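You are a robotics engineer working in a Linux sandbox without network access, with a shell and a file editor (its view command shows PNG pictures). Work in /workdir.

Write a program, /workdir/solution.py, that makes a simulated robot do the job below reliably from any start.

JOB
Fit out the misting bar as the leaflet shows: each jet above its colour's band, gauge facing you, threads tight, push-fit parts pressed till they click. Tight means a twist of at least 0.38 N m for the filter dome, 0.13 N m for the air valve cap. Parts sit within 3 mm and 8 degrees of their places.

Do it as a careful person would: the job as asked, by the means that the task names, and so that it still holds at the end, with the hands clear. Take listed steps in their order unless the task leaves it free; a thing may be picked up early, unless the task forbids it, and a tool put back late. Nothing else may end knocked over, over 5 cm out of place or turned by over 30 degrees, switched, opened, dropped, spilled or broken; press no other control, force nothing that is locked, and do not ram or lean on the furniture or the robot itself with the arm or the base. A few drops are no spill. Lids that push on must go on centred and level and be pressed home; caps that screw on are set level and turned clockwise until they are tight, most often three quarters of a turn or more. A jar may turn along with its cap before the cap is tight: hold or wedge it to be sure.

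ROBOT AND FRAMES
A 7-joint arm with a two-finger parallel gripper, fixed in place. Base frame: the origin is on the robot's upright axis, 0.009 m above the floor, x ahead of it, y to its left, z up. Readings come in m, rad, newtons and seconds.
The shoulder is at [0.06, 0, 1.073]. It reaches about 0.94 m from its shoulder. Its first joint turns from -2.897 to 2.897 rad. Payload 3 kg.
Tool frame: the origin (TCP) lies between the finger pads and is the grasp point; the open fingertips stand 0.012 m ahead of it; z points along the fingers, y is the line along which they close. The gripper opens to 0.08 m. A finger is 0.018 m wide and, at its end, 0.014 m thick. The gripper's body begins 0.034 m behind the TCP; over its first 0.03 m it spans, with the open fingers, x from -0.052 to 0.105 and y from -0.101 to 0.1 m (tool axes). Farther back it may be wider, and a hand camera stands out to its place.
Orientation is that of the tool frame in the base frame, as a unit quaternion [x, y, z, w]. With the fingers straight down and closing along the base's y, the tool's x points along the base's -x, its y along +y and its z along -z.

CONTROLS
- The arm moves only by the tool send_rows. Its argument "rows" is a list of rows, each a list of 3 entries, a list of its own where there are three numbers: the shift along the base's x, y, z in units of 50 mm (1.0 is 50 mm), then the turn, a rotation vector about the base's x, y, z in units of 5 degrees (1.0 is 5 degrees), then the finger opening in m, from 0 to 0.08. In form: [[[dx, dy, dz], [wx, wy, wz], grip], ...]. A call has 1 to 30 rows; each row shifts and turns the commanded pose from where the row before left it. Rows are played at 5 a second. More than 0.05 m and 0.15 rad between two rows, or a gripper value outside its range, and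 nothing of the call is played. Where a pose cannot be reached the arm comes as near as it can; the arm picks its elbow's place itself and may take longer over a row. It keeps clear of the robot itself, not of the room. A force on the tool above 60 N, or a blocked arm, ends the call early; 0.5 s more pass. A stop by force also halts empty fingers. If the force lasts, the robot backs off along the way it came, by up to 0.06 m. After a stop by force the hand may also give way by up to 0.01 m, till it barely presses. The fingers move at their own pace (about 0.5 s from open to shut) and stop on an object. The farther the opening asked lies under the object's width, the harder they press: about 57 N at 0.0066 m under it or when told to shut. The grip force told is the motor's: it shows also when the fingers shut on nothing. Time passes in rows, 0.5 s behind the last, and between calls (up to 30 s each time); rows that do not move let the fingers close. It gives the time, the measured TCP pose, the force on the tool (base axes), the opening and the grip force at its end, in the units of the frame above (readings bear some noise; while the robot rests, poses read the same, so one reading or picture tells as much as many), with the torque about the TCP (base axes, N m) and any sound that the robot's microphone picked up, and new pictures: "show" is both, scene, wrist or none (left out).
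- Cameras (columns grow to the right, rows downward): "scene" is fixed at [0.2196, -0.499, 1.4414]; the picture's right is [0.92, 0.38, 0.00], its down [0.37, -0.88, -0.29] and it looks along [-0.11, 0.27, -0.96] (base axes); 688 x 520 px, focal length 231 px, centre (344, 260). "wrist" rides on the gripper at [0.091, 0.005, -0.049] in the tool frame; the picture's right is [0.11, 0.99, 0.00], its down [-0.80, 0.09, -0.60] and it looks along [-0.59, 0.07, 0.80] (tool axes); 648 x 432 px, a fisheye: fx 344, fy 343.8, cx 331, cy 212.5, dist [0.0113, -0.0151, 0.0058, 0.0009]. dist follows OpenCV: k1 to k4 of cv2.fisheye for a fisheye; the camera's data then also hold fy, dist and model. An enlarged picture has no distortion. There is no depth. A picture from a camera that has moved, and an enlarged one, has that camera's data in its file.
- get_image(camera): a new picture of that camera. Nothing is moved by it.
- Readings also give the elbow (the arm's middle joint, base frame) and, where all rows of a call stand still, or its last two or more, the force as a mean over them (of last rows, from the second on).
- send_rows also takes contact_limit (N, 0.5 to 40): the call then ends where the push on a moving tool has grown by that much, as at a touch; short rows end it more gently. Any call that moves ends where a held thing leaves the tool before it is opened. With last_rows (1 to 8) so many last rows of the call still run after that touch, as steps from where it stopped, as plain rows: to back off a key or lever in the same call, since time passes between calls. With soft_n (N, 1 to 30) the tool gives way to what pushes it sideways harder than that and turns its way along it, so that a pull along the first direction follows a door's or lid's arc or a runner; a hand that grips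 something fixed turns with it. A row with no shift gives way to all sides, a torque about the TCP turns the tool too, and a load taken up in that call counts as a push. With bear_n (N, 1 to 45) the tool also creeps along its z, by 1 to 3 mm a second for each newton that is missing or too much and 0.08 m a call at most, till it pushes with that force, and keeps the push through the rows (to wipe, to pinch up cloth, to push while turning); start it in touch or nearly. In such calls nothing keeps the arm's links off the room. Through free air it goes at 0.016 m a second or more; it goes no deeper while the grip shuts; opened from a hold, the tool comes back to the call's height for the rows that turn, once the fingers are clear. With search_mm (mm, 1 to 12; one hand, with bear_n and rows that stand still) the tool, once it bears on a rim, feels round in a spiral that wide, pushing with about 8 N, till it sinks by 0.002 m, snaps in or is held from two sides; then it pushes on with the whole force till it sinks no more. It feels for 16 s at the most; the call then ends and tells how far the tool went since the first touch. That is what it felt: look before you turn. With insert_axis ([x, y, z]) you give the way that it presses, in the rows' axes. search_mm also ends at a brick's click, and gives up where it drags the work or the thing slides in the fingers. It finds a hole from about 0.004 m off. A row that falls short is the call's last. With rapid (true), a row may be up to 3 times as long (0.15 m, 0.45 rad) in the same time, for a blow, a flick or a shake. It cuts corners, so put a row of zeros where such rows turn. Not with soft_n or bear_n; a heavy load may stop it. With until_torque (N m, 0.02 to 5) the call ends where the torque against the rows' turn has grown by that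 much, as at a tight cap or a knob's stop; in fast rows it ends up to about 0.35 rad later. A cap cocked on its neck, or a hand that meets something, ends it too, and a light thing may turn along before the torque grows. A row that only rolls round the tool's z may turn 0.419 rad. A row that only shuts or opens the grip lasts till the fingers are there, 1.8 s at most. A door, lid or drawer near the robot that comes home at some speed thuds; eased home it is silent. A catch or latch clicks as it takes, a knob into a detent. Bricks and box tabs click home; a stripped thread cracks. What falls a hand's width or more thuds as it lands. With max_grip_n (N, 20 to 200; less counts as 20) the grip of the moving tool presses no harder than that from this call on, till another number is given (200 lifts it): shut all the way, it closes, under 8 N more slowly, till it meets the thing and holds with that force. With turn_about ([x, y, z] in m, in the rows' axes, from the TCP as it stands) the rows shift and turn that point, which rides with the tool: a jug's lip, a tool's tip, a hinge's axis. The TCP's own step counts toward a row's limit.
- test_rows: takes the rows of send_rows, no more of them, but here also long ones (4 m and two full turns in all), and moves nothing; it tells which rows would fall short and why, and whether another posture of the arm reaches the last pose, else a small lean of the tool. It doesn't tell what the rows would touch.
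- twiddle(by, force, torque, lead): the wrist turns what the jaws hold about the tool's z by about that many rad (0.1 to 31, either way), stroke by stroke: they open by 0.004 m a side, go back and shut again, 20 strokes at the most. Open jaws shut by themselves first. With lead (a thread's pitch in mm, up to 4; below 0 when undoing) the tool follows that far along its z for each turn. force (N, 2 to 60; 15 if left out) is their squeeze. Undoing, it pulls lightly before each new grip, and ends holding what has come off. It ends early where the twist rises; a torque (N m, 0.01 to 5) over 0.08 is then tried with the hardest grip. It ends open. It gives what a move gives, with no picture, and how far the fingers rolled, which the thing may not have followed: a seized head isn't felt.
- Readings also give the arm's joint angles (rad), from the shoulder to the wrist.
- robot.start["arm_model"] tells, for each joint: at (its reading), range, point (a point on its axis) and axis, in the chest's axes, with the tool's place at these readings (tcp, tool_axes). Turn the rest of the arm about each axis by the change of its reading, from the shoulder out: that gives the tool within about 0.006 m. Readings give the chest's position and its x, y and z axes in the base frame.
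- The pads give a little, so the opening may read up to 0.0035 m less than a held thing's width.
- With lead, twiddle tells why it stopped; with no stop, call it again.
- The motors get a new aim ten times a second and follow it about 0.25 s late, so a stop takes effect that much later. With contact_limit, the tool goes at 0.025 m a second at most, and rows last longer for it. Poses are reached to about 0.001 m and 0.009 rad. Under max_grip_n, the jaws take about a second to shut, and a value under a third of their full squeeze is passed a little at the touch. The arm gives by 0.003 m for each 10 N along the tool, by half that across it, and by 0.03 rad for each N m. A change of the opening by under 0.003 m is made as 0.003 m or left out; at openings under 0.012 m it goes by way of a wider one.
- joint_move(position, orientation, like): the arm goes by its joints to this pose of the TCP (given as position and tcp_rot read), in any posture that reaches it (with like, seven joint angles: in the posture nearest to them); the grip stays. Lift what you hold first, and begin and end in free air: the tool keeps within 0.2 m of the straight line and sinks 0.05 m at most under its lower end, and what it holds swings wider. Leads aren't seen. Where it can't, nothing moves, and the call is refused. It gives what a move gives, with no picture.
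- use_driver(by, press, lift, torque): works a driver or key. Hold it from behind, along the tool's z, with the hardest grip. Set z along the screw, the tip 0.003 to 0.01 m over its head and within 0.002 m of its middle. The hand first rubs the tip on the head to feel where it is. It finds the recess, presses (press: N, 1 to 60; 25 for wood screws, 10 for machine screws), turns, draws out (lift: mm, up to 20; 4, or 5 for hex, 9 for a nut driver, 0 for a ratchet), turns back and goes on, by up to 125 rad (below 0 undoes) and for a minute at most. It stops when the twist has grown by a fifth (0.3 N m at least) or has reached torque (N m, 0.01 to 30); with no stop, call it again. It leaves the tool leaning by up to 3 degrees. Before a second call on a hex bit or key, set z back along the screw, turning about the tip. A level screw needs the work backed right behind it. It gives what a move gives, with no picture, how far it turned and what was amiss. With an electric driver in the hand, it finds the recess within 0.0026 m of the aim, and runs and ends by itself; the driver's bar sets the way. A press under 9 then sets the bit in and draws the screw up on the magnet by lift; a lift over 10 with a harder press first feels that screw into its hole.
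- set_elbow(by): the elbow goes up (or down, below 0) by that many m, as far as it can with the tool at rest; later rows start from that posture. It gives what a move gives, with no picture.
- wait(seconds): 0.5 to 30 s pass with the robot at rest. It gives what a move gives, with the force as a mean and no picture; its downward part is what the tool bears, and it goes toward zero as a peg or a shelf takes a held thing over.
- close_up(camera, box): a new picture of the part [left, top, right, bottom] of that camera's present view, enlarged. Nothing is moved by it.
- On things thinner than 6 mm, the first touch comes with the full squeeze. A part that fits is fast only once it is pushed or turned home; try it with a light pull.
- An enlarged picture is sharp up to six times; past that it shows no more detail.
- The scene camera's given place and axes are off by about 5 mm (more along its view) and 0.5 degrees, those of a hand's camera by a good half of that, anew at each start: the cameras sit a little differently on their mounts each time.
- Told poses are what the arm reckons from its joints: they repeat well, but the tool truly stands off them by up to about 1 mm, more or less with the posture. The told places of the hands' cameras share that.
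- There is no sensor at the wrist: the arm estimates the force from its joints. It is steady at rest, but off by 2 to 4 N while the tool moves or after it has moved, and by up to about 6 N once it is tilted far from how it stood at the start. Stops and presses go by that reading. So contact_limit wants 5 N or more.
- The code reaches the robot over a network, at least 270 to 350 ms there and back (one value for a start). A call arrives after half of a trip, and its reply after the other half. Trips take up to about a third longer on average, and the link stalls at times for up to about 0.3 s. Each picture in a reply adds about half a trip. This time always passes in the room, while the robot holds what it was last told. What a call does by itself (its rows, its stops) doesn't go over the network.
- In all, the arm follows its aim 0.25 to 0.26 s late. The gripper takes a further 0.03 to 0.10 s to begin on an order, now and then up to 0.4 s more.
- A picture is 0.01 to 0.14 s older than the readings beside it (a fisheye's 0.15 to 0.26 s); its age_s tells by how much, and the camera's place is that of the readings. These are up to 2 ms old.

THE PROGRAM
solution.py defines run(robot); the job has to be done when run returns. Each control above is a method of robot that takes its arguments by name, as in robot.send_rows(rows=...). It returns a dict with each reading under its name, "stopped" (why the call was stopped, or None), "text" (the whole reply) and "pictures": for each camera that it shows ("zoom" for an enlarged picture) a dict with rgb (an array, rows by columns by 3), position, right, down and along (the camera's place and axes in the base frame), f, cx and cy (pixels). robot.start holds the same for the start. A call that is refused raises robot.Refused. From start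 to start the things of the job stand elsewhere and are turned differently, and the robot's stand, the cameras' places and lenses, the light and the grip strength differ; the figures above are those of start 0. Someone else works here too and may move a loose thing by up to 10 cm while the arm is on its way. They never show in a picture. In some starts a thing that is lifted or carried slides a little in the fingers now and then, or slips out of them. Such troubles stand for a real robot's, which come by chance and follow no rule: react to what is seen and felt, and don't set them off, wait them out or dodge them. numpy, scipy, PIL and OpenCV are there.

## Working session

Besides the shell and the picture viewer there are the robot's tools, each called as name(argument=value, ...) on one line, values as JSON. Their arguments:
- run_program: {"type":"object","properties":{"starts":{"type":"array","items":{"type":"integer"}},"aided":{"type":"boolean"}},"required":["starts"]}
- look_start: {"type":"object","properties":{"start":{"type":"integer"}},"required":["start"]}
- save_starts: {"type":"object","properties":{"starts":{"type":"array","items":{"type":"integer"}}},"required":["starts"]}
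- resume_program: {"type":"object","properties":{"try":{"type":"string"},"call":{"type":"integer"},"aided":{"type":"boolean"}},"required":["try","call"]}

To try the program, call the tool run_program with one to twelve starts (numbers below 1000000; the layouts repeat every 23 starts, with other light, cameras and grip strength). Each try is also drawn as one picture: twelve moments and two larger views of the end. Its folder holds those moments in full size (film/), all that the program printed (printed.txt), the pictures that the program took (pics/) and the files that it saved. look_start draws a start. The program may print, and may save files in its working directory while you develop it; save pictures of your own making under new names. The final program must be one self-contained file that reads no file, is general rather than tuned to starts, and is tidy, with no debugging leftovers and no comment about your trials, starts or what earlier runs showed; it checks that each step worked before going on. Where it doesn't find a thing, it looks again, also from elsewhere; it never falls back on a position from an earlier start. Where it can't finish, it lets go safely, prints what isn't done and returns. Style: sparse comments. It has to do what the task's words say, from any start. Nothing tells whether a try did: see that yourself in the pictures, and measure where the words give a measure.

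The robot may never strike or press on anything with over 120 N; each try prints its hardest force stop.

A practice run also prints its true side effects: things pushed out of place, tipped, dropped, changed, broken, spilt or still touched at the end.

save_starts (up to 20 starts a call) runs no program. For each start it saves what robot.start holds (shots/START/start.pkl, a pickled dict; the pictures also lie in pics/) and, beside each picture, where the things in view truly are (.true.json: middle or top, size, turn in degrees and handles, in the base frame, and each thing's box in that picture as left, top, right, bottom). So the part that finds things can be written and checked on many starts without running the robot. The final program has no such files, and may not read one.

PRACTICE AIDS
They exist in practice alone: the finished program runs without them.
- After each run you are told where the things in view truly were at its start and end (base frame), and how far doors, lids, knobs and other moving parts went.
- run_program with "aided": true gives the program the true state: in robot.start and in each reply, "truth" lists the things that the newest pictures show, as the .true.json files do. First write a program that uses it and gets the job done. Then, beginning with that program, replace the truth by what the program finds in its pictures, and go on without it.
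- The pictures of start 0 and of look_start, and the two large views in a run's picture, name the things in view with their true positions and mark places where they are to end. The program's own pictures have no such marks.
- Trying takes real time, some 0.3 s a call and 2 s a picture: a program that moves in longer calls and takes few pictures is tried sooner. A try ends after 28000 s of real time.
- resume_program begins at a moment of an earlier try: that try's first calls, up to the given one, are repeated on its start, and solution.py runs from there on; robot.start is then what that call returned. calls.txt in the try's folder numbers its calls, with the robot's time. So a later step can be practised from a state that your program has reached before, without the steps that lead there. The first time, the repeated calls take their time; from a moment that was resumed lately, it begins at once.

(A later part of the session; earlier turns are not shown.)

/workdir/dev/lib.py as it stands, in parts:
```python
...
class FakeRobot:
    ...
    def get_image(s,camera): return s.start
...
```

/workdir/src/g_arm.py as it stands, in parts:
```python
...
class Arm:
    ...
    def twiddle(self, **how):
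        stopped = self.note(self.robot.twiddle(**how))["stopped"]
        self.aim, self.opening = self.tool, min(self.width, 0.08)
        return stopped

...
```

View /tmp/a1.png

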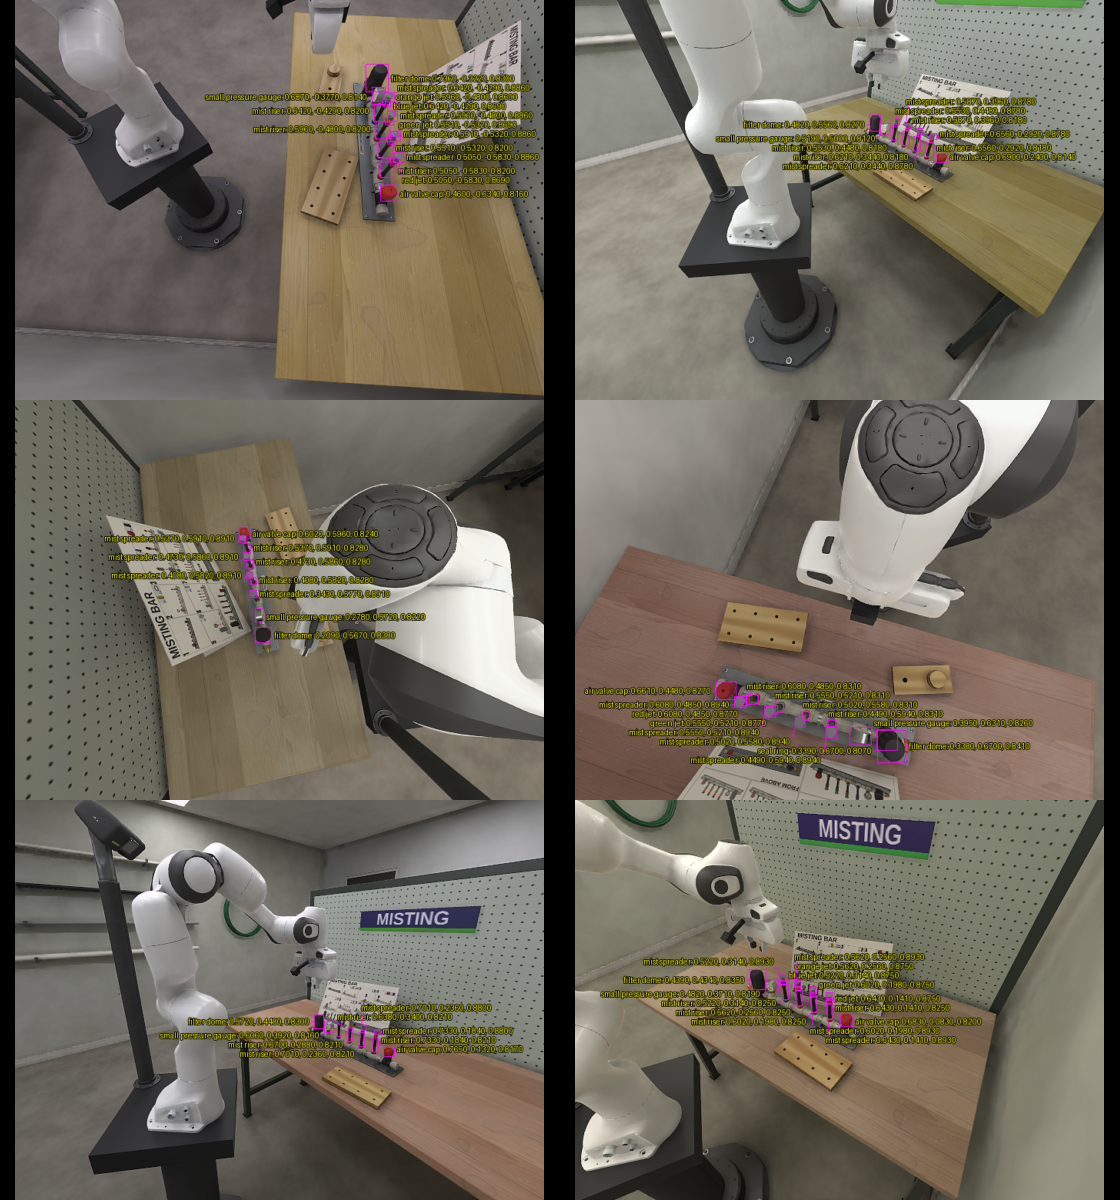

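View /tmp/a2.png

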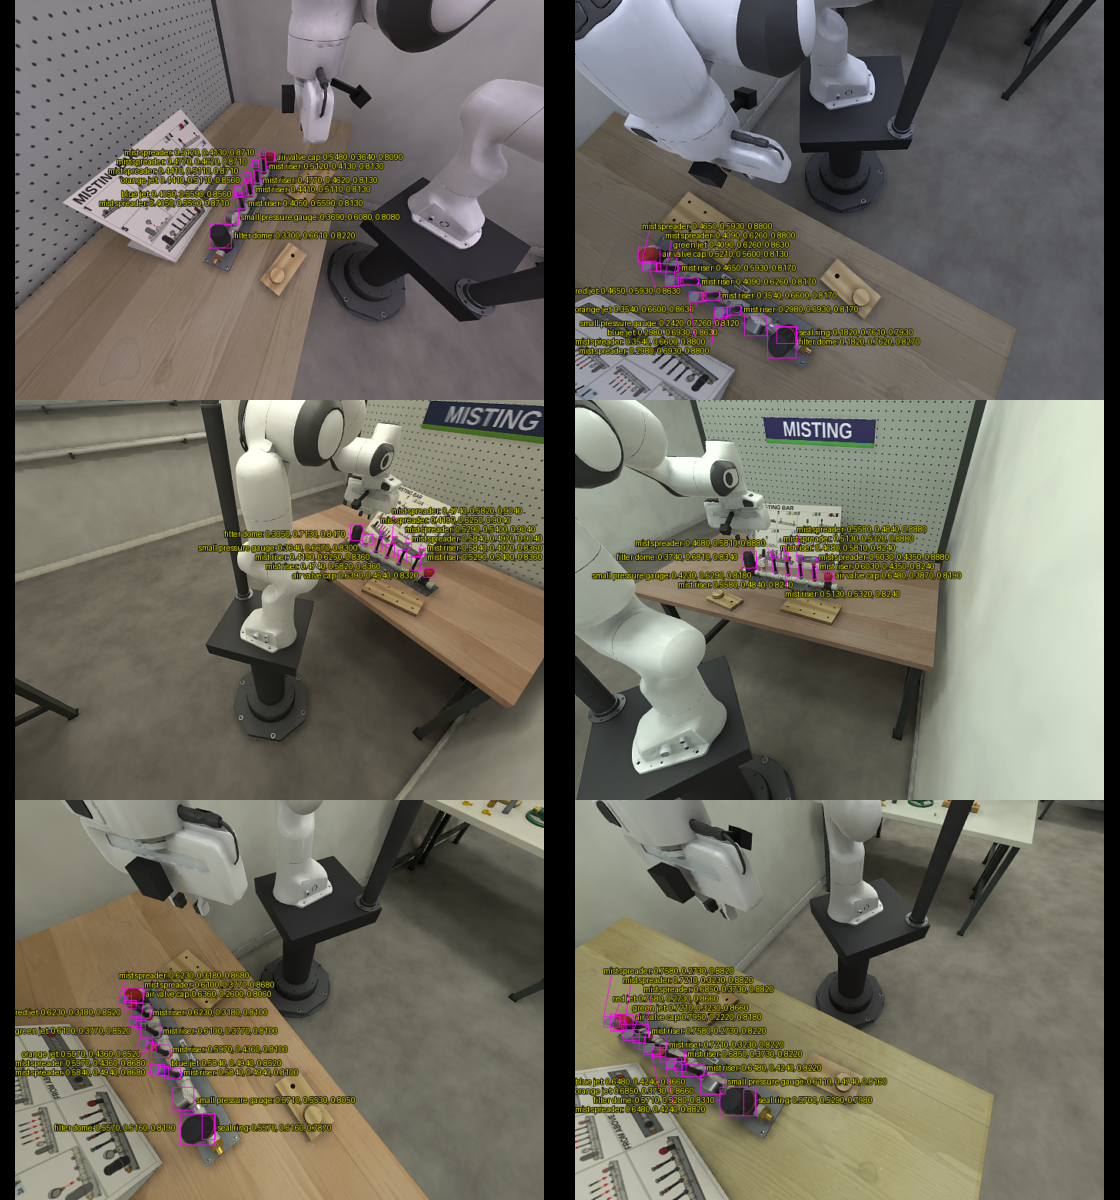

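run_program(starts=[334,335,336,337,338,339,340,341,342,343,367])

```text
start 334: the program ran to its end; ended at 1171 s after 509 calls; force stops 0; side effects: none; picture: runs/073_start334/film.png
truly, at the start (base frame, m): seal ring middle [0.113, 0.577, 0.756], turned 153.0 degrees; valve float middle [0.476, 0.386, 0.747], turned -47.0 degrees; mesh cartridge middle [0.071, 0.741, 0.759], turned -75.0 degrees; filter dome middle [0.264, 0.571, 0.754], turned -12.0 degrees; air valve cap middle [0.644, 0.347, 0.742], turned 114.0 degrees; small pressure gauge middle [0.13, 0.668, 0.741], turned 110.0 degrees; mist riser middle [0.359, 0.373, 0.773], turned -136.0 degrees; mist riser middle [0.404, 0.337, 0.773], turned 62.0 degrees; mist riser middle [0.449, 0.301, 0.773], turned 130.0 degrees; mist riser middle [0.494, 0.265, 0.773], turned 150.0 degrees; blue jet middle [0.365, 0.289, 0.752], turned 130.0 degrees; orange jet middle [0.219, 0.463, 0.738], turned 66.0 degrees; green jet middle [0.333, 0.469, 0.738], turned -27.0 degrees; red jet middle [0.55, 0.174, 0.738], turned 137.0 degrees; mist spreader middle [0.186, 0.42, 0.739], turned -58.0 degrees; mist spreader middle [0.303, 0.396, 0.739], turned 95.0 degrees
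truly, at the end (base frame, m): seal ring middle [0.279, 0.682, 0.788], turned 148.0 degrees; filter dome middle [0.279, 0.683, 0.821], turned 78.0 degrees; air valve cap middle [0.552, 0.42, 0.807], turned 16.0 degrees; small pressure gauge middle [0.327, 0.636, 0.806], turned -44.0 degrees; mist riser middle [0.372, 0.593, 0.811], turned -119.0 degrees; mist riser middle [0.417, 0.55, 0.811], turned 79.0 degrees; mist riser middle [0.462, 0.507, 0.811], turned 147.0 degrees; mist riser middle [0.507, 0.463, 0.811], turned 166.0 degrees; blue jet middle [0.372, 0.593, 0.856], turned 145.0 degrees; orange jet middle [0.417, 0.55, 0.856], turned -153.0 degrees; green jet middle [0.462, 0.507, 0.856], turned -149.0 degrees; red jet middle [0.507, 0.463, 0.856], turned -117.0 degrees; mist spreader middle [0.417, 0.55, 0.872], turned -72.0 degrees; mist spreader middle [0.462, 0.507, 0.872], turned 36.0 degrees; mist spreader middle [0.372, 0.593, 0.872], turned -38.0 degrees; mist spreader middle [0.507, 0.463, 0.872], turned -103.0 degrees
The misting bar is fitted out.

start 335: the program ran to its end; ended at 1209 s after 518 calls; force stops 0; side effects: none; picture: runs/073_start335/film.png
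truly, at the start (base frame, m): seal ring middle [0.264, 0.505, 0.773], turned 107.0 degrees; valve float middle [0.757, 0.006, 0.764], turned 123.0 degrees; mesh cartridge middle [0.44, 0.4, 0.776], turned -144.0 degrees; filter dome middle [0.358, 0.571, 0.771], turned -87.0 degrees; air valve cap middle [0.733, 0.098, 0.759], turned -41.0 degrees; small pressure gauge middle [0.304, 0.657, 0.757], turned -59.0 degrees; mist riser middle [0.487, 0.252, 0.79], turned 15.0 degrees; mist riser middle [0.534, 0.218, 0.79], turned -28.0 degrees; mist riser middle [0.582, 0.183, 0.79], turned -144.0 degrees; mist riser middle [0.63, 0.149, 0.79], turned -16.0 degrees; blue jet middle [0.589, 0.391, 0.763], turned -95.0 degrees; orange jet middle [0.336, 0.379, 0.755], turned -31.0 degrees; green jet middle [0.408, 0.233, 0.755], turned -3.0 degrees; red jet middle [0.452, 0.463, 0.755], turned 146.0 degrees; mist spreader middle [0.568, 0.283, 0.756], turned 76.0 degrees; mist spreader middle [0.715, 0.314, 0.764], turned -109.0 degrees
truly, at the end (base frame, m): seal ring middle [0.477, 0.595, 0.806], turned 101.0 degrees; filter dome middle [0.476, 0.595, 0.839], turned -109.0 degrees; air valve cap middle [0.696, 0.275, 0.826], turned 7.0 degrees; small pressure gauge middle [0.515, 0.538, 0.824], turned -56.0 degrees; mist riser middle [0.552, 0.485, 0.83], turned 20.0 degrees; mist riser middle [0.588, 0.433, 0.83], turned -8.0 degrees; mist riser middle [0.624, 0.38, 0.83], turned -119.0 degrees; mist riser middle [0.66, 0.327, 0.83], turned -11.0 degrees; blue jet middle [0.552, 0.485, 0.875], turned 174.0 degrees; orange jet middle [0.588, 0.433, 0.875], turned -149.0 degrees; green jet middle [0.624, 0.38, 0.875], turned -134.0 degrees; red jet middle [0.66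, 0.327, 0.875], turned -170.0 degrees; mist spreader middle [0.588, 0.433, 0.892], turned 78.0 degrees; mist spreader middle [0.552, 0.485, 0.892], turned -104.0 degrees; mist spreader middle [0.624, 0.38, 0.892], turned 158.0 degrees; mist spreader middle [0.66, 0.327, 0.892], turned 5.0 degrees
The misting bar is fitted out.

start 336: the program ran to its end; ended at 1240 s after 580 calls; force stops 0; side effects: none; picture: runs/073_start336/film.png
truly, at the start (base frame, m): seal ring middle [0.342, 0.42, 0.773], turned 151.0 degrees; valve float middle [0.503, 0.191, 0.765], turned -164.0 degrees; mesh cartridge middle [0.752, -0.012, 0.776], turned -65.0 degrees; filter dome middle [0.486, 0.603, 0.771], turned -83.0 degrees; air valve cap middle [0.843, -0.025, 0.759], turned -36.0 degrees; small pressure gauge middle [0.331, 0.529, 0.758], turned 125.0 degrees; mist riser middle [0.636, 0.191, 0.79], turned 68.0 degrees; mist riser middle [0.669, 0.145, 0.79], turned -146.0 degrees; mist riser middle [0.701, 0.099, 0.79], turned 54.0 degrees; mist riser middle [0.734, 0.053, 0.79], turned -157.0 degrees; blue jet middle [0.64, -0.063, 0.756], turned -92.0 degrees; orange jet middle [0.716, 0.305, 0.763], turned 98.0 degrees; green jet middle [0.824, 0.023, 0.756], turned 8.0 degrees; red jet middle [0.813, 0.111, 0.756], turned -66.0 degrees; mist spreader middle [0.581, 0.294, 0.756], turned 4.0 degrees; mist spreader middle [0.513, 0.274, 0.756], turned -4.0 degrees
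truly, at the end (base frame, m): seal ring middle [0.533, 0.503, 0.804], turned -180.0 degrees; filter dome middle [0.534, 0.503, 0.837], turned 103.0 degrees; air valve cap middle [0.745, 0.194, 0.824], turned -117.0 degrees; small pressure gauge middle [0.571, 0.448, 0.822], turned -56.0 degrees; mist riser middle [0.606, 0.397, 0.828], turned 87.0 degrees; mist riser middle [0.64, 0.346, 0.828], turned -127.0 degrees; mist riser middle [0.675, 0.296, 0.828], turned 73.0 degrees; mist riser middle [0.71, 0.245, 0.828], turned -135.0 degrees; blue jet middle [0.606, 0.397, 0.871], turned -154.0 degrees; orange jet middle [0.64, 0.346, 0.871], turned -90.0 degrees; green jet middle [0.675, 0.296, 0.871], turned -129.0 degrees; red jet middle [0.71, 0.245, 0.871], turned -179.0 degrees; mist spreader middle [0.64, 0.346, 0.887], turned 24.0 degrees; mist spreader middle [0.606, 0.397, 0.887], turned 1.0 degrees; mist spreader middle [0.675, 0.296, 0.887], turned -55.0 degrees; mist spreader middle [0.71, 0.245, 0.887], turned 69.0 degrees
the ring has slipped out of the fingers
the gauge is not where it was expected
The misting bar is fitted out.

start 337: the program ran to its end; ended at 1240 s after 525 calls; force stops 0; side effects: none; picture: runs/073_start337/film.png
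truly, at the start (base frame, m): seal ring middle [0.131, 0.633, 0.77], turned -60.0 degrees; valve float middle [0.546, 0.187, 0.76], turned -89.0 degrees; mesh cartridge middle [0.292, 0.666, 0.773], turned -6.0 degrees; filter dome middle [0.217, 0.807, 0.768], turned -156.0 degrees; air valve cap middle [0.631, 0.358, 0.763], turned -109.0 degrees; small pressure gauge middle [0.75, 0.269, 0.753], turned 88.0 degrees; mist riser middle [0.452, 0.425, 0.787], turned 157.0 degrees; mist riser middle [0.493, 0.381, 0.787], turned 168.0 degrees; mist riser middle [0.535, 0.338, 0.787], turned -77.0 degrees; mist riser middle [0.577, 0.294, 0.787], turned -167.0 degrees; blue jet middle [0.446, 0.529, 0.751], turned -112.0 degrees; orange jet middle [0.378, 0.311, 0.751], turned 168.0 degrees; green jet middle [0.598, 0.149, 0.751], turned 88.0 degrees; red jet middle [0.567, 0.382, 0.751], turned -23.0 degrees; mist spreader middle [0.33, 0.424, 0.752], turned 87.0 degrees; mist spreader middle [0.388, 0.487, 0.752], turned -139.0 degrees
truly, at the end (base frame, m): seal ring middle [0.373, 0.708, 0.803], turned -67.0 degrees; filter dome middle [0.373, 0.708, 0.837], turned -22.0 degrees; air valve cap middle [0.634, 0.409, 0.823], turned 35.0 degrees; small pressure gauge middle [0.419, 0.655, 0.822], turned -48.0 degrees; mist riser middle [0.462, 0.606, 0.827], turned 168.0 degrees; mist riser middle [0.505, 0.556, 0.827], turned 179.0 degrees; mist riser middle [0.548, 0.507, 0.827], turned -65.0 degrees; mist riser middle [0.591, 0.458, 0.827], turned -156.0 degrees; blue jet middle [0.462, 0.606, 0.874], turned -90.0 degrees; orange jet middle [0.505, 0.556, 0.874], turned -90.0 degrees; green jet middle [0.548, 0.507, 0.874], turned -128.0 degrees; red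 jet middle [0.591, 0.458, 0.874], turned 161.0 degrees; mist spreader middle [0.505, 0.556, 0.891], turned 83.0 degrees; mist spreader middle [0.462, 0.606, 0.891], turned -143.0 degrees; mist spreader middle [0.548, 0.507, 0.891], turned 30.0 degrees; mist spreader middle [0.591, 0.458, 0.891], turned -42.0 degrees
The misting bar is fitted out.

start 338: the program ran to its end; ended at 1602 s after 700 calls; force stops 0; side effects: mb jet on the floor; picture: runs/073_start338/film.png
truly, at the start (base frame, m): seal ring middle [0.049, 0.551, 0.76], turned 144.0 degrees; valve float middle [0.515, 0.274, 0.75], turned 56.0 degrees; mesh cartridge middle [0.141, 0.703, 0.763], turned -57.0 degrees; filter dome middle [-0.049, 0.63, 0.758], turned 36.0 degrees; air valve cap middle [0.591, 0.12, 0.744], turned -120.0 degrees; small pressure gauge middle [0.307, 0.472, 0.742], turned 0.0 degrees; mist riser middle [0.332, 0.371, 0.779], turned -76.0 degrees; mist riser middle [0.379, 0.326, 0.779], turned -77.0 degrees; mist riser middle [0.425, 0.281, 0.779], turned -156.0 degrees; mist riser middle [0.472, 0.235, 0.779], turned -141.0 degrees; blue jet middle [0.354, 0.163, 0.74], turned 112.0 degrees; orange jet middle [0.253, 0.261, 0.74], turned 30.0 degrees; green jet middle [0.501, 0.179, 0.74], turned 20.0 degrees; red jet middle [0.155, 0.604, 0.74], turned -120.0 degrees; mist spreader middle [0.185, 0.442, 0.74], turned 65.0 degrees; mist spreader middle [0.259, 0.517, 0.74], turned 5.0 degrees
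truly, at the end (base frame, m): seal ring middle [0.244, 0.676, 0.795], turned 134.0 degrees; filter dome middle [0.244, 0.676, 0.833], turned 27.0 degrees; air valve cap middle [0.525, 0.356, 0.817], turned -45.0 degrees; small pressure gauge middle [0.294, 0.62, 0.816], turned -49.0 degrees; mist riser middle [0.34, 0.567, 0.822], turned -64.0 degrees; mist riser middle [0.386, 0.514, 0.822], turned -66.0 degrees; mist riser middle [0.432, 0.461, 0.822], turned -145.0 degrees; mist riser middle [0.479, 0.408, 0.822], turned -129.0 degrees; blue jet middle [0.34, 0.567, 0.872], turned -139.0 degrees; orange jet middle [0.386, 0.514, 0.872], turned -173.0 degrees; green jet middle [0.432, 0.461, 0.872], turned -95.0 degrees; mist spreader middle [0.34, 0.567, 0.89], turned 61.0 degrees; mist spreader middle [0.432, 0.461, 0.89], turned 31.0 degrees; mist spreader middle [0.386, 0.514, 0.89], turned -111.0 degrees; mist spreader middle [0.458, 0.327, 0.74], turned 72.0 degrees; misting parts block middle [0.378, 0.278, 0.739], turned -44.0 degrees
the red jet has slipped out of the fingers
the red jet is not to be found
the red jet is not to be found
the red jet is not to be found
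Not fitted: red jet, spreader

start 339: the program ran to its end; ended at 1215 s after 520 calls; force stops 0; side effects: none; picture: runs/073_start339/film.png
truly, at the start (base frame, m): seal ring middle [0.264, 0.557, 0.767], turned -67.0 degrees; valve float middle [0.825, 0.009, 0.758], turned -58.0 degrees; mesh cartridge middle [0.442, 0.387, 0.771], turned -173.0 degrees; filter dome middle [0.412, 0.54, 0.765], turned 88.0 degrees; air valve cap middle [0.763, 0.173, 0.752], turned -144.0 degrees; small pressure gauge middle [0.447, 0.777, 0.75], turned 3.0 degrees; mist riser middle [0.53, 0.325, 0.786], turned 21.0 degrees; mist riser middle [0.57, 0.275, 0.786], turned 179.0 degrees; mist riser middle [0.609, 0.225, 0.786], turned -72.0 degrees; mist riser middle [0.648, 0.176, 0.786], turned -115.0 degrees; blue jet middle [0.64, 0.263, 0.748], turned -173.0 degrees; orange jet middle [0.52, 0.117, 0.748], turned -176.0 degrees; green jet middle [0.602, 0.397, 0.756], turned -170.0 degrees; red jet middle [0.488, 0.437, 0.748], turned 15.0 degrees; mist spreader middle [0.279, 0.412, 0.749], turned -140.0 degrees; mist spreader middle [0.156, 0.647, 0.749], turned -53.0 degrees
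truly, at the end (base frame, m): seal ring middle [0.447, 0.629, 0.802], turned -60.0 degrees; filter dome middle [0.447, 0.629, 0.839], turned -94.0 degrees; air valve cap middle [0.717, 0.31, 0.824], turned 176.0 degrees; small pressure gauge middle [0.495, 0.573, 0.823], turned -50.0 degrees; mist riser middle [0.539, 0.52, 0.828], turned 31.0 degrees; mist riser middle [0.584, 0.468, 0.828], turned -170.0 degrees; mist riser middle [0.628, 0.415, 0.828], turned -62.0 degrees; mist riser middle [0.673, 0.363, 0.828], turned -90.0 degrees; blue jet middle [0.539, 0.52, 0.877], turned -133.0 degrees; orange jet middle [0.584, 0.468, 0.877], turned -91.0 degrees; green jet middle [0.628, 0.415, 0.877], turned -161.0 degrees; red jet middle [0.673, 0.363, 0.877], turned -156.0 degrees; mist spreader middle [0.628, 0.415, 0.895], turned -160.0 degrees; mist spreader middle [0.673, 0.363, 0.895], turned -103.0 degrees; mist spreader middle [0.539, 0.52, 0.895], turned 174.0 degrees; mist spreader middle [0.584, 0.468, 0.895], turned 73.0 degrees
The misting bar is fitted out.

start 340: the program ran to its end; ended at 1121 s after 500 calls; force stops 0; side effects: none; picture: runs/073_start340/film.png
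truly, at the start (base frame, m): seal ring middle [0.163, 0.592, 0.765], turned -41.0 degrees; valve float middle [0.4, 0.44, 0.757], turned -34.0 degrees; mesh cartridge middle [0.364, 0.522, 0.768], turned 170.0 degrees; filter dome middle [0.23, 0.712, 0.763], turned 5.0 degrees; air valve cap middle [0.811, 0.373, 0.751], turned 27.0 degrees; small pressure gauge middle [0.309, 0.778, 0.75], turned -127.0 degrees; mist riser middle [0.432, 0.38, 0.781], turned -102.0 degrees; mist riser middle [0.48, 0.35, 0.781], turned -164.0 degrees; mist riser middle [0.528, 0.321, 0.781], turned 131.0 degrees; mist riser middle [0.576, 0.292, 0.781], turned -86.0 degrees; blue jet middle [0.528, 0.147, 0.748], turned -97.0 degrees; orange jet middle [0.286, 0.409, 0.748], turned 74.0 degrees; green jet middle [0.686, 0.238, 0.748], turned 129.0 degrees; red jet middle [0.689, 0.317, 0.748], turned -139.0 degrees; mist spreader middle [0.261, 0.461, 0.748], turned 165.0 degrees; mist spreader middle [0.445, 0.471, 0.748], turned -95.0 degrees
truly, at the end (base frame, m): seal ring middle [0.368, 0.653, 0.796], turned -46.0 degrees; filter dome middle [0.368, 0.653, 0.828], turned -134.0 degrees; air valve cap middle [0.634, 0.396, 0.815], turned 1.0 degrees; small pressure gauge middle [0.415, 0.608, 0.814], turned -44.0 degrees; mist riser middle [0.459, 0.565, 0.819], turned -86.0 degrees; mist riser middle [0.503, 0.523, 0.819], turned -163.0 degrees; mist riser middle [0.546, 0.481, 0.819], turned 147.0 degrees; mist riser middle [0.59, 0.439, 0.819], turned -70.0 degrees; blue jet middle [0.459, 0.565, 0.862], turned -119.0 degrees; orange jet middle [0.503, 0.523, 0.862], turned -142.0 degrees; green jet middle [0.546, 0.481, 0.862], turned -85.0 degrees; red jet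 middle [0.59, 0.439, 0.862], turned -70.0 degrees; mist spreader middle [0.546, 0.481, 0.878], turned 151.0 degrees; mist spreader middle [0.59, 0.439, 0.878], turned -79.0 degrees; mist spreader middle [0.503, 0.523, 0.878], turned -6.0 degrees; mist spreader middle [0.459, 0.565, 0.878], turned 123.0 degrees
The misting bar is fitted out.

start 341: the program ran to its end; ended at 1219 s after 568 calls; force stops 0; side effects: none; picture: runs/073_start341/film.png
truly, at the start (base frame, m): seal ring middle [0.239, 0.639, 0.77], turned -49.0 degrees; valve float middle [0.675, 0.134, 0.762], turned 23.0 degrees; mesh cartridge middle [0.211, 0.78, 0.773], turned -55.0 degrees; filter dome middle [0.341, 0.623, 0.769], turned -166.0 degrees; air valve cap middle [0.771, 0.168, 0.757], turned -147.0 degrees; small pressure gauge middle [0.306, 0.727, 0.755], turned -15.0 degrees; mist riser middle [0.457, 0.361, 0.787], turned -142.0 degrees; mist riser middle [0.503, 0.329, 0.787], turned -13.0 degrees; mist riser middle [0.55, 0.297, 0.787], turned 30.0 degrees; mist riser middle [0.596, 0.266, 0.787], turned 130.0 degrees; blue jet middle [0.448, 0.528, 0.753], turned -25.0 degrees; orange jet middle [0.374, 0.357, 0.753], turned -137.0 degrees; green jet middle [0.395, 0.451, 0.753], turned 44.0 degrees; red jet middle [0.75, 0.28, 0.753], turned -11.0 degrees; mist spreader middle [0.385, 0.567, 0.754], turned -128.0 degrees; mist spreader middle [0.244, 0.76, 0.754], turned -29.0 degrees
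truly, at the end (base frame, m): seal ring middle [0.434, 0.674, 0.801], turned -77.0 degrees; filter dome middle [0.434, 0.674, 0.834], turned -55.0 degrees; air valve cap middle [0.661, 0.381, 0.821], turned 178.0 degrees; small pressure gauge middle [0.474, 0.622, 0.819], turned -52.0 degrees; mist riser middle [0.512, 0.574, 0.824], turned -134.0 degrees; mist riser middle [0.549, 0.526, 0.824], turned -5.0 degrees; mist riser middle [0.587, 0.477, 0.824], turned 38.0 degrees; mist riser middle [0.624, 0.429, 0.824], turned 138.0 degrees; blue jet middle [0.512, 0.574, 0.868], turned -123.0 degrees; orange jet middle [0.549, 0.526, 0.868], turned -127.0 degrees; green jet middle [0.587, 0.477, 0.868], turned -131.0 degrees; red jet middle [0.624, 0.429, 0.868], turned -123.0 degrees; mist spreader middle [0.512, 0.574, 0.883], turned -150.0 degrees; mist spreader middle [0.587, 0.477, 0.883], turned -65.0 degrees; mist spreader middle [0.549, 0.526, 0.883], turned -133.0 degrees; mist spreader middle [0.624, 0.429, 0.883], turned 57.0 degrees
the green jet is not where it was expected
The misting bar is fitted out.

start 342: the program ran to its end; ended at 1609 s after 601 calls; force stops 3, the hardest at 66 N; side effects: none; picture: runs/073_start342/film.png
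truly, at the start (base frame, m): seal ring middle [0.157, 0.702, 0.764], turned 148.0 degrees; valve float middle [0.151, 0.576, 0.756], turned -6.0 degrees; mesh cartridge middle [0.828, 0.222, 0.767], turned 80.0 degrees; filter dome middle [0.317, 0.417, 0.762], turned 16.0 degrees; air valve cap middle [0.826, 0.308, 0.75], turned -29.0 degrees; small pressure gauge middle [0.449, 0.389, 0.749], turned -167.0 degrees; mist riser middle [0.532, 0.382, 0.781], turned -20.0 degrees; mist riser middle [0.582, 0.356, 0.781], turned 114.0 degrees; mist riser middle [0.632, 0.33, 0.781], turned 121.0 degrees; mist riser middle [0.682, 0.303, 0.781], turned -20.0 degrees; blue jet middle [0.75, 0.324, 0.747], turned -145.0 degrees; orange jet middle [0.521, 0.456, 0.747], turned 105.0 degrees; green jet middle [0.378, 0.34, 0.747], turned 45.0 degrees; red jet middle [0.218, 0.461, 0.747], turned -4.0 degrees; mist spreader middle [0.482, 0.495, 0.747], turned 23.0 degrees; mist spreader middle [0.522, 0.251, 0.747], turned 83.0 degrees
truly, at the end (base frame, m): seal ring middle [0.4, 0.646, 0.795], turned 143.0 degrees; filter dome middle [0.399, 0.646, 0.828], turned 22.0 degrees; air valve cap middle [0.677, 0.397, 0.815], turned -124.0 degrees; small pressure gauge middle [0.449, 0.602, 0.813], turned -42.0 degrees; mist riser middle [0.494, 0.561, 0.818], turned -2.0 degrees; mist riser middle [0.54, 0.52, 0.818], turned 132.0 degrees; mist riser middle [0.585, 0.479, 0.818], turned 123.0 degrees; mist riser middle [0.631, 0.438, 0.818], turned -17.0 degrees; blue jet middle [0.494, 0.561, 0.862], turned -71.0 degrees; orange jet middle [0.54, 0.52, 0.862], turned -122.0 degrees; green jet middle [0.585, 0.479, 0.862], turned -99.0 degrees; red jet middle [0.631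, 0.438, 0.862], turned -148.0 degrees; mist spreader middle [0.631, 0.438, 0.878], turned 26.0 degrees; mist spreader middle [0.54, 0.52, 0.878], turned 102.0 degrees; mist spreader middle [0.494, 0.561, 0.878], turned -130.0 degrees; mist spreader middle [0.585, 0.479, 0.878], turned 116.0 degrees
The misting bar is fitted out.

start 343: the program ran to its end; ended at 1212 s after 547 calls; force stops 0; side effects: none; picture: runs/073_start343/film.png
truly, at the start (base frame, m): seal ring middle [0.219, 0.625, 0.766], turned -48.0 degrees; valve float middle [0.496, 0.236, 0.757], turned -174.0 degrees; mesh cartridge middle [0.357, 0.434, 0.768], turned 165.0 degrees; filter dome middle [0.334, 0.815, 0.764], turned 91.0 degrees; air valve cap middle [0.699, 0.215, 0.752], turned -64.0 degrees; small pressure gauge middle [0.259, 0.702, 0.75], turned 28.0 degrees; mist riser middle [0.504, 0.401, 0.782], turned -48.0 degrees; mist riser middle [0.543, 0.359, 0.782], turned -48.0 degrees; mist riser middle [0.581, 0.317, 0.782], turned -48.0 degrees; mist riser middle [0.619, 0.275, 0.782], turned -48.0 degrees; blue jet middle [0.74, 0.276, 0.748], turned 97.0 degrees; orange jet middle [0.653, 0.313, 0.748], turned -16.0 degrees; green jet middle [0.761, 0.222, 0.748], turned 128.0 degrees; red jet middle [0.587, 0.599, 0.748], turned -68.0 degrees; mist spreader middle [0.394, 0.615, 0.749], turned -122.0 degrees; mist spreader middle [0.335, 0.506, 0.749], turned 37.0 degrees
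truly, at the end (base frame, m): seal ring middle [0.426, 0.687, 0.797], turned -38.0 degrees; filter dome middle [0.426, 0.687, 0.829], turned 75.0 degrees; air valve cap middle [0.677, 0.411, 0.816], turned -117.0 degrees; small pressure gauge middle [0.47, 0.638, 0.815], turned -48.0 degrees; mist riser middle [0.512, 0.593, 0.82], turned -35.0 degrees; mist riser middle [0.553, 0.548, 0.82], turned -35.0 degrees; mist riser middle [0.594, 0.502, 0.82], turned -35.0 degrees; mist riser middle [0.636, 0.457, 0.82], turned -35.0 degrees; blue jet middle [0.512, 0.593, 0.864], turned -123.0 degrees; orange jet middle [0.553, 0.548, 0.864], turned -140.0 degrees; green jet middle [0.594, 0.502, 0.864], turned -137.0 degrees; red jet middle [0.636, 0.457, 0.864], turned -136.0 degrees; mist spreader middle [0.636, 0.457, 0.88], turned -140.0 degrees; mist spreader middle [0.553, 0.548, 0.88], turned 34.0 degrees; mist spreader middle [0.594, 0.502, 0.88], turned -45.0 degrees; mist spreader middle [0.512, 0.593, 0.88], turned -18.0 degrees
The misting bar is fitted out.

start 367: the program ran to its end; ended at 1215 s after 501 calls; force stops 0; side effects: none; picture: runs/073_start367/film.png
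truly, at the start (base frame, m): seal ring middle [0.191, 0.573, 0.768], turned -39.0 degrees; valve float middle [0.596, 0.145, 0.759], turned -130.0 degrees; mesh cartridge middle [0.307, 0.688, 0.771], turned -124.0 degrees; filter dome middle [0.316, 0.821, 0.766], turned -13.0 degrees; air valve cap middle [0.655, 0.127, 0.753], turned 141.0 degrees; small pressure gauge middle [0.435, 0.542, 0.756], turned -62.0 degrees; mist riser middle [0.489, 0.398, 0.787], turned 156.0 degrees; mist riser middle [0.535, 0.355, 0.787], turned -54.0 degrees; mist riser middle [0.582, 0.311, 0.787], turned 116.0 degrees; mist riser middle [0.628, 0.267, 0.787], turned -137.0 degrees; blue jet middle [0.507, 0.432, 0.749], turned 112.0 degrees; orange jet middle [0.649, 0.331, 0.749], turned -174.0 degrees; green jet middle [0.488, 0.226, 0.749], turned 104.0 degrees; red jet middle [0.546, 0.412, 0.748], turned -141.0 degrees; mist spreader middle [0.313, 0.62, 0.749], turned 22.0 degrees; mist spreader middle [0.182, 0.496, 0.749], turned 88.0 degrees
truly, at the end (base frame, m): seal ring middle [0.414, 0.648, 0.803], turned -40.0 degrees; filter dome middle [0.414, 0.648, 0.84], turned -41.0 degrees; air valve cap middle [0.716, 0.356, 0.825], turned -141.0 degrees; small pressure gauge middle [0.468, 0.596, 0.823], turned -44.0 degrees; mist riser middle [0.517, 0.548, 0.829], turned 157.0 degrees; mist riser middle [0.567, 0.5, 0.829], turned -38.0 degrees; mist riser middle [0.617, 0.452, 0.829], turned 117.0 degrees; mist riser middle [0.666, 0.404, 0.829], turned -137.0 degrees; blue jet middle [0.517, 0.548, 0.878], turned 124.0 degrees; orange jet middle [0.567, 0.5, 0.878], turned -100.0 degrees; green jet middle [0.617, 0.452, 0.878], turned -75.0 degrees; red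 jet middle [0.666, 0.404, 0.878], turned 18.0 degrees; mist spreader middle [0.666, 0.404, 0.896], turned 53.0 degrees; mist spreader middle [0.567, 0.5, 0.896], turned 59.0 degrees; mist spreader middle [0.517, 0.548, 0.896], turned 122.0 degrees; mist spreader middle [0.617, 0.452, 0.896], turned -114.0 degrees
the cap has slipped out of the fingers
the blue jet has slipped out of the fingers
The misting bar is fitted out.
```

```bash
cd /workdir; grep -n twiddle runs/073_start342/calls.txt; awk '{t=$2; if (t-p>12) print $0, "dt", t-p; p=t}' runs/073_start342/calls.txt; cat runs/073_start342/printed.txt; ls runs/073_start342/pics | wc -l; ls runs/073_start342/pics | head; echo; awk '{t=$2; if (t-p>12) print $0, "dt", t-p; p=t}' runs/073_start338/calls.txt; ls runs/073_start338/pics | grep png | wc -l; cat dev/mont.py
```

```text
145:145 376.2 s twiddle
169:169 496.8 s twiddle
177:177 532.6 s twiddle
185:185 566.3 s twiddle
193:193 601.4 s twiddle
201:201 642.4 s twiddle
209:209 685.5 s twiddle
217:217 719.9 s twiddle
225:225 749.0 s twiddle
233:233 785.4 s twiddle
241:241 806.4 s twiddle
249:249 843.6 s twiddle
257:257 885.3 s twiddle
265:265 911.9 s twiddle
34 86.8 s send_rows dt 15.8
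145 376.2 s twiddle dt 69
169 496.8 s twiddle dt 64.7
177 532.6 s twiddle dt 20.1
185 566.3 s twiddle dt 19.6
193 601.4 s twiddle dt 20.2
201 642.4 s twiddle dt 25.7
209 685.5 s twiddle dt 27.5
217 719.9 s twiddle dt 19
225 749.0 s twiddle dt 14
233 785.4 s twiddle dt 20.1
249 843.6 s twiddle dt 20.1
257 885.3 s twiddle dt 26.7
The misting bar is fitted out.
248
000_scene.json
000_scene.png
000_wrist.json
000_wrist.png
001_wrist.json
001_wrist.png
003_zoom.json
003_zoom.png
004_scene.json
004_scene.png

34 86.9 s send_rows dt 16.6
142 336.4 s twiddle dt 58.5
166 460.2 s twiddle dt 66.6
191
import sys,numpy as np
from PIL import Image,ImageDraw
def mont(files,out,cols=3,scale=1.0):
    ims=[Image.open(f).convert('RGB') if isinstance(f,str) else Image.fromarray(f) for f in files]
    ims=[i.resize((int(i.width*scale),int(i.height*scale)),Image.LANCZOS) for i in ims]
    w=max(i.width for i in ims);h=max(i.height for i in ims)
    r=(len(ims)+cols-1)//cols
    M=Image.new('RGB',(w*cols,h*r))
    for k,i in enumerate(ims):
        M.paste(i,((k%cols)*w,(k//cols)*h))
        ImageDraw.Draw(M).text(((k%cols)*w+3,(k//cols)*h+3),files[k][-34:] if isinstance(files[k],str) else str(k),fill=(255,255,0))
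    M.save(out)
if __name__=='__main__':
    mont(sys.argv[4:],sys.argv[1],int(sys.argv[2]),float(sys.argv[3]))
```

View /workdir/runs/073_start342/film.png

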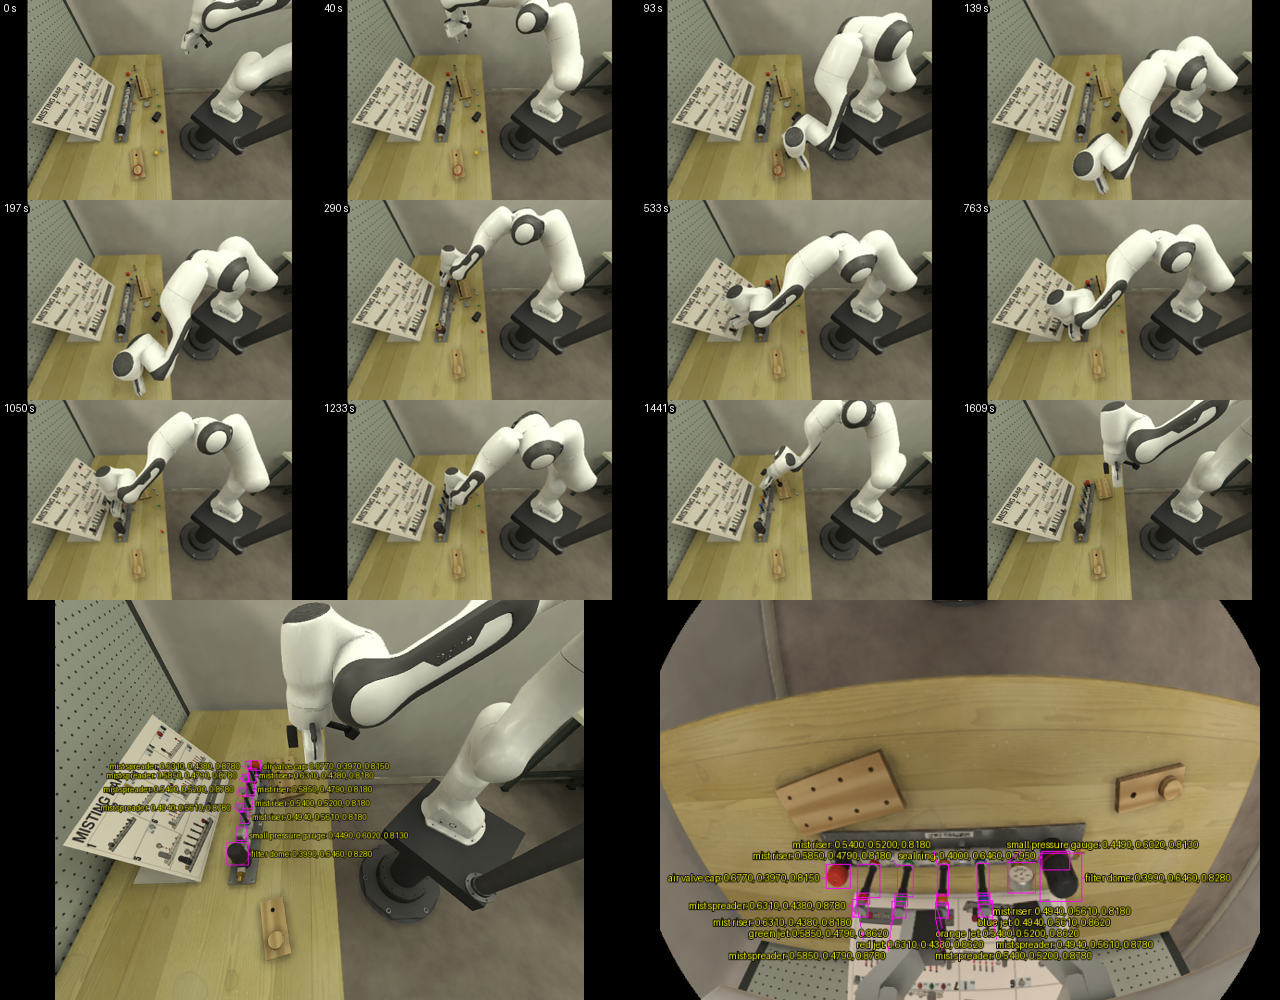

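```bash
cd /workdir && sed -n 160,180p runs/073_start342/calls.txt; cat > solution.py <<'EOF'
def run(robot):
    print(robot.start["position"], robot.start["tcp_rot"], robot.start["ft_force"], robot.start["gripper_width"], robot.start["joint angles"])
    r = robot.twiddle(by=20, force=35, lead=2.5, torque=0.8)
    print(r["text"])
EOF
python dev/mont.py /tmp/a.png 5 0.4 runs/073_start342/pics/{161,172,180,188,196,204,212,220,228,236,244,252,260,268}_zoom.png 2>&1 | tail -1; ls runs/073_start342/pics | grep -E '^(15|16|17)[0-9]_zoom.png'
```

```text
160 412.9 s send_rows
161 417.7 s send_rows
162 419.2 s send_rows
163 421.4 s send_rows
164 421.8 s close_up
165 425.6 s send_rows
166 427.0 s send_rows
167 430.1 s send_rows
168 432.1 s send_rows
169 496.8 s twiddle
170 498.1 s send_rows
171 500.2 s send_rows
172 500.6 s close_up
173 505.9 s send_rows
174 507.4 s send_rows
175 510.5 s send_rows
176 512.5 s send_rows
177 532.6 s twiddle
178 533.9 s send_rows
179 536.0 s send_rows
180 536.4 s close_up
FileNotFoundError: [Errno 2] No such file or directory: 'runs/073_start342/pics/161_zoom.png'
153_zoom.png
156_zoom.png
163_zoom.png
164_zoom.png
169_zoom.png
179_zoom.png
```

resume_program(try="073_start342", call=168)

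```text
start 342: the program ran to its end; ended at 497 s after 1 calls; force stops 1, the hardest at 64 N; side effects: mb bowl is still touched; picture: runs/074_start342/film.png
truly, at the start (base frame, m): seal ring middle [0.157, 0.702, 0.764], turned 148.0 degrees; valve float middle [0.151, 0.576, 0.756], turned -6.0 degrees; mesh cartridge middle [0.828, 0.222, 0.767], turned 80.0 degrees; filter dome middle [0.317, 0.417, 0.762], turned 16.0 degrees; air valve cap middle [0.826, 0.308, 0.75], turned -29.0 degrees; small pressure gauge middle [0.449, 0.389, 0.749], turned -167.0 degrees; mist riser middle [0.532, 0.382, 0.781], turned -20.0 degrees; mist riser middle [0.582, 0.356, 0.781], turned 114.0 degrees; mist riser middle [0.632, 0.33, 0.781], turned 121.0 degrees; mist riser middle [0.682, 0.303, 0.781], turned -20.0 degrees; blue jet middle [0.75, 0.324, 0.747], turned -145.0 degrees; orange jet middle [0.521, 0.456, 0.747], turned 105.0 degrees; green jet middle [0.378, 0.34, 0.747], turned 45.0 degrees; red jet middle [0.218, 0.461, 0.747], turned -4.0 degrees; mist spreader middle [0.482, 0.495, 0.747], turned 23.0 degrees; mist spreader middle [0.522, 0.251, 0.747], turned 83.0 degrees
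truly, at the end (base frame, m): seal ring middle [0.4, 0.646, 0.795], turned 145.0 degrees; filter dome middle [0.399, 0.646, 0.828], turned 24.0 degrees; air valve cap middle [0.677, 0.397, 0.815], turned -124.0 degrees; small pressure gauge middle [0.449, 0.389, 0.749], turned -167.0 degrees; mist riser middle [0.532, 0.382, 0.781], turned -20.0 degrees; mist riser middle [0.582, 0.356, 0.781], turned 114.0 degrees; mist riser middle [0.632, 0.33, 0.781], turned 121.0 degrees; mist riser middle [0.682, 0.303, 0.781], turned -20.0 degrees; blue jet middle [0.75, 0.324, 0.747], turned -145.0 degrees; green jet middle [0.378, 0.34, 0.747], turned 45.0 degrees; red jet middle [0.218, 0.461, 0.747], turned -4.0 degrees; mist spreader middle [0.467, 0.272, 0.747], turned -148.0 degrees; mist spreader middle [0.139, 0.534, 0.747], turned 158.0 degrees; gauge block middle [0.186, 0.685, 0.754], turned -30.0 degrees; leaflet middle [0.68, 0.7, 0.882], turned -43.0 degrees; misting parts block middle [0.593, 0.316, 0.746], turned -28.0 degrees
[0.3993, 0.6464, 0.8436] [-0.517, 0.856, 0.001, 0.0] [0.7, 0.5, 1.1] 0.0469 [1.491, 0.927, -0.55, 1.386, 0.531, 0.976, -0.264]
time: 496.8
position: [0.3741, 0.6676, 0.8421]
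tcp_rot: [0.436, 0.9, 0.003, -0.006]
ft_force: [-1.0, 1.5, 0.3]
torque: [-0.04, 0.08, -0.02]
gripper_width: 0.0
grip_force: 24.3
joint angles: [1.295, 0.876, -0.223, 1.356, 0.229, 0.927, 1.915]
elbow: [0.158, 0.278, 1.2131]
chest position: [-0.0001, 0.0001, 1.0729]
chest axes: [[1.0, -0.0001, 0.0001], [0.0001, 1.0, 0.0], [-0.0001, 0.0, 1.0]]
stops so far: 1, the hardest at 64 N
stopped: the force on the tool passed its limit at 64 N (the readings are from after the stop); the commanded pose is now the measured one
fingers rolled: 16.947
strokes: 7
```

```bash
cd /workdir; cat > solution.py <<'EOF'
import numpy as np
def dome(robot):
    r = robot.get_image(camera="wrist")
    return [(t.get("turn_deg", t.get("turn")), t) for t in r["truth"] if "dome" in str(t)][:1]
def run(robot):
    r = robot.twiddle(by=20, force=35, lead=2.5, torque=0.55)
    print(r["text"])
    print(dome(robot))
    z=[0,0,0]
    r=robot.send_rows(rows=[[z,z,0.0]]*3,max_grip_n=200)
    print(r["torque"], r["grip_force"], r["ft_force"])
    for k in range(16):
        r=robot.send_rows(rows=[[z,[0,0,-0.15],0.0]]+[[z,z,0.0]]*2)
        d=dome(robot)
        print(k, r["torque"], r["grip_force"], r["ft_force"], r["position"], r["joint angles"][6], r.get("heard"), r["stopped"], d and d[0][0])
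    robot.send_rows(rows=[[z,z,0.07]]*3)
EOF
```

```text
(no output)
```

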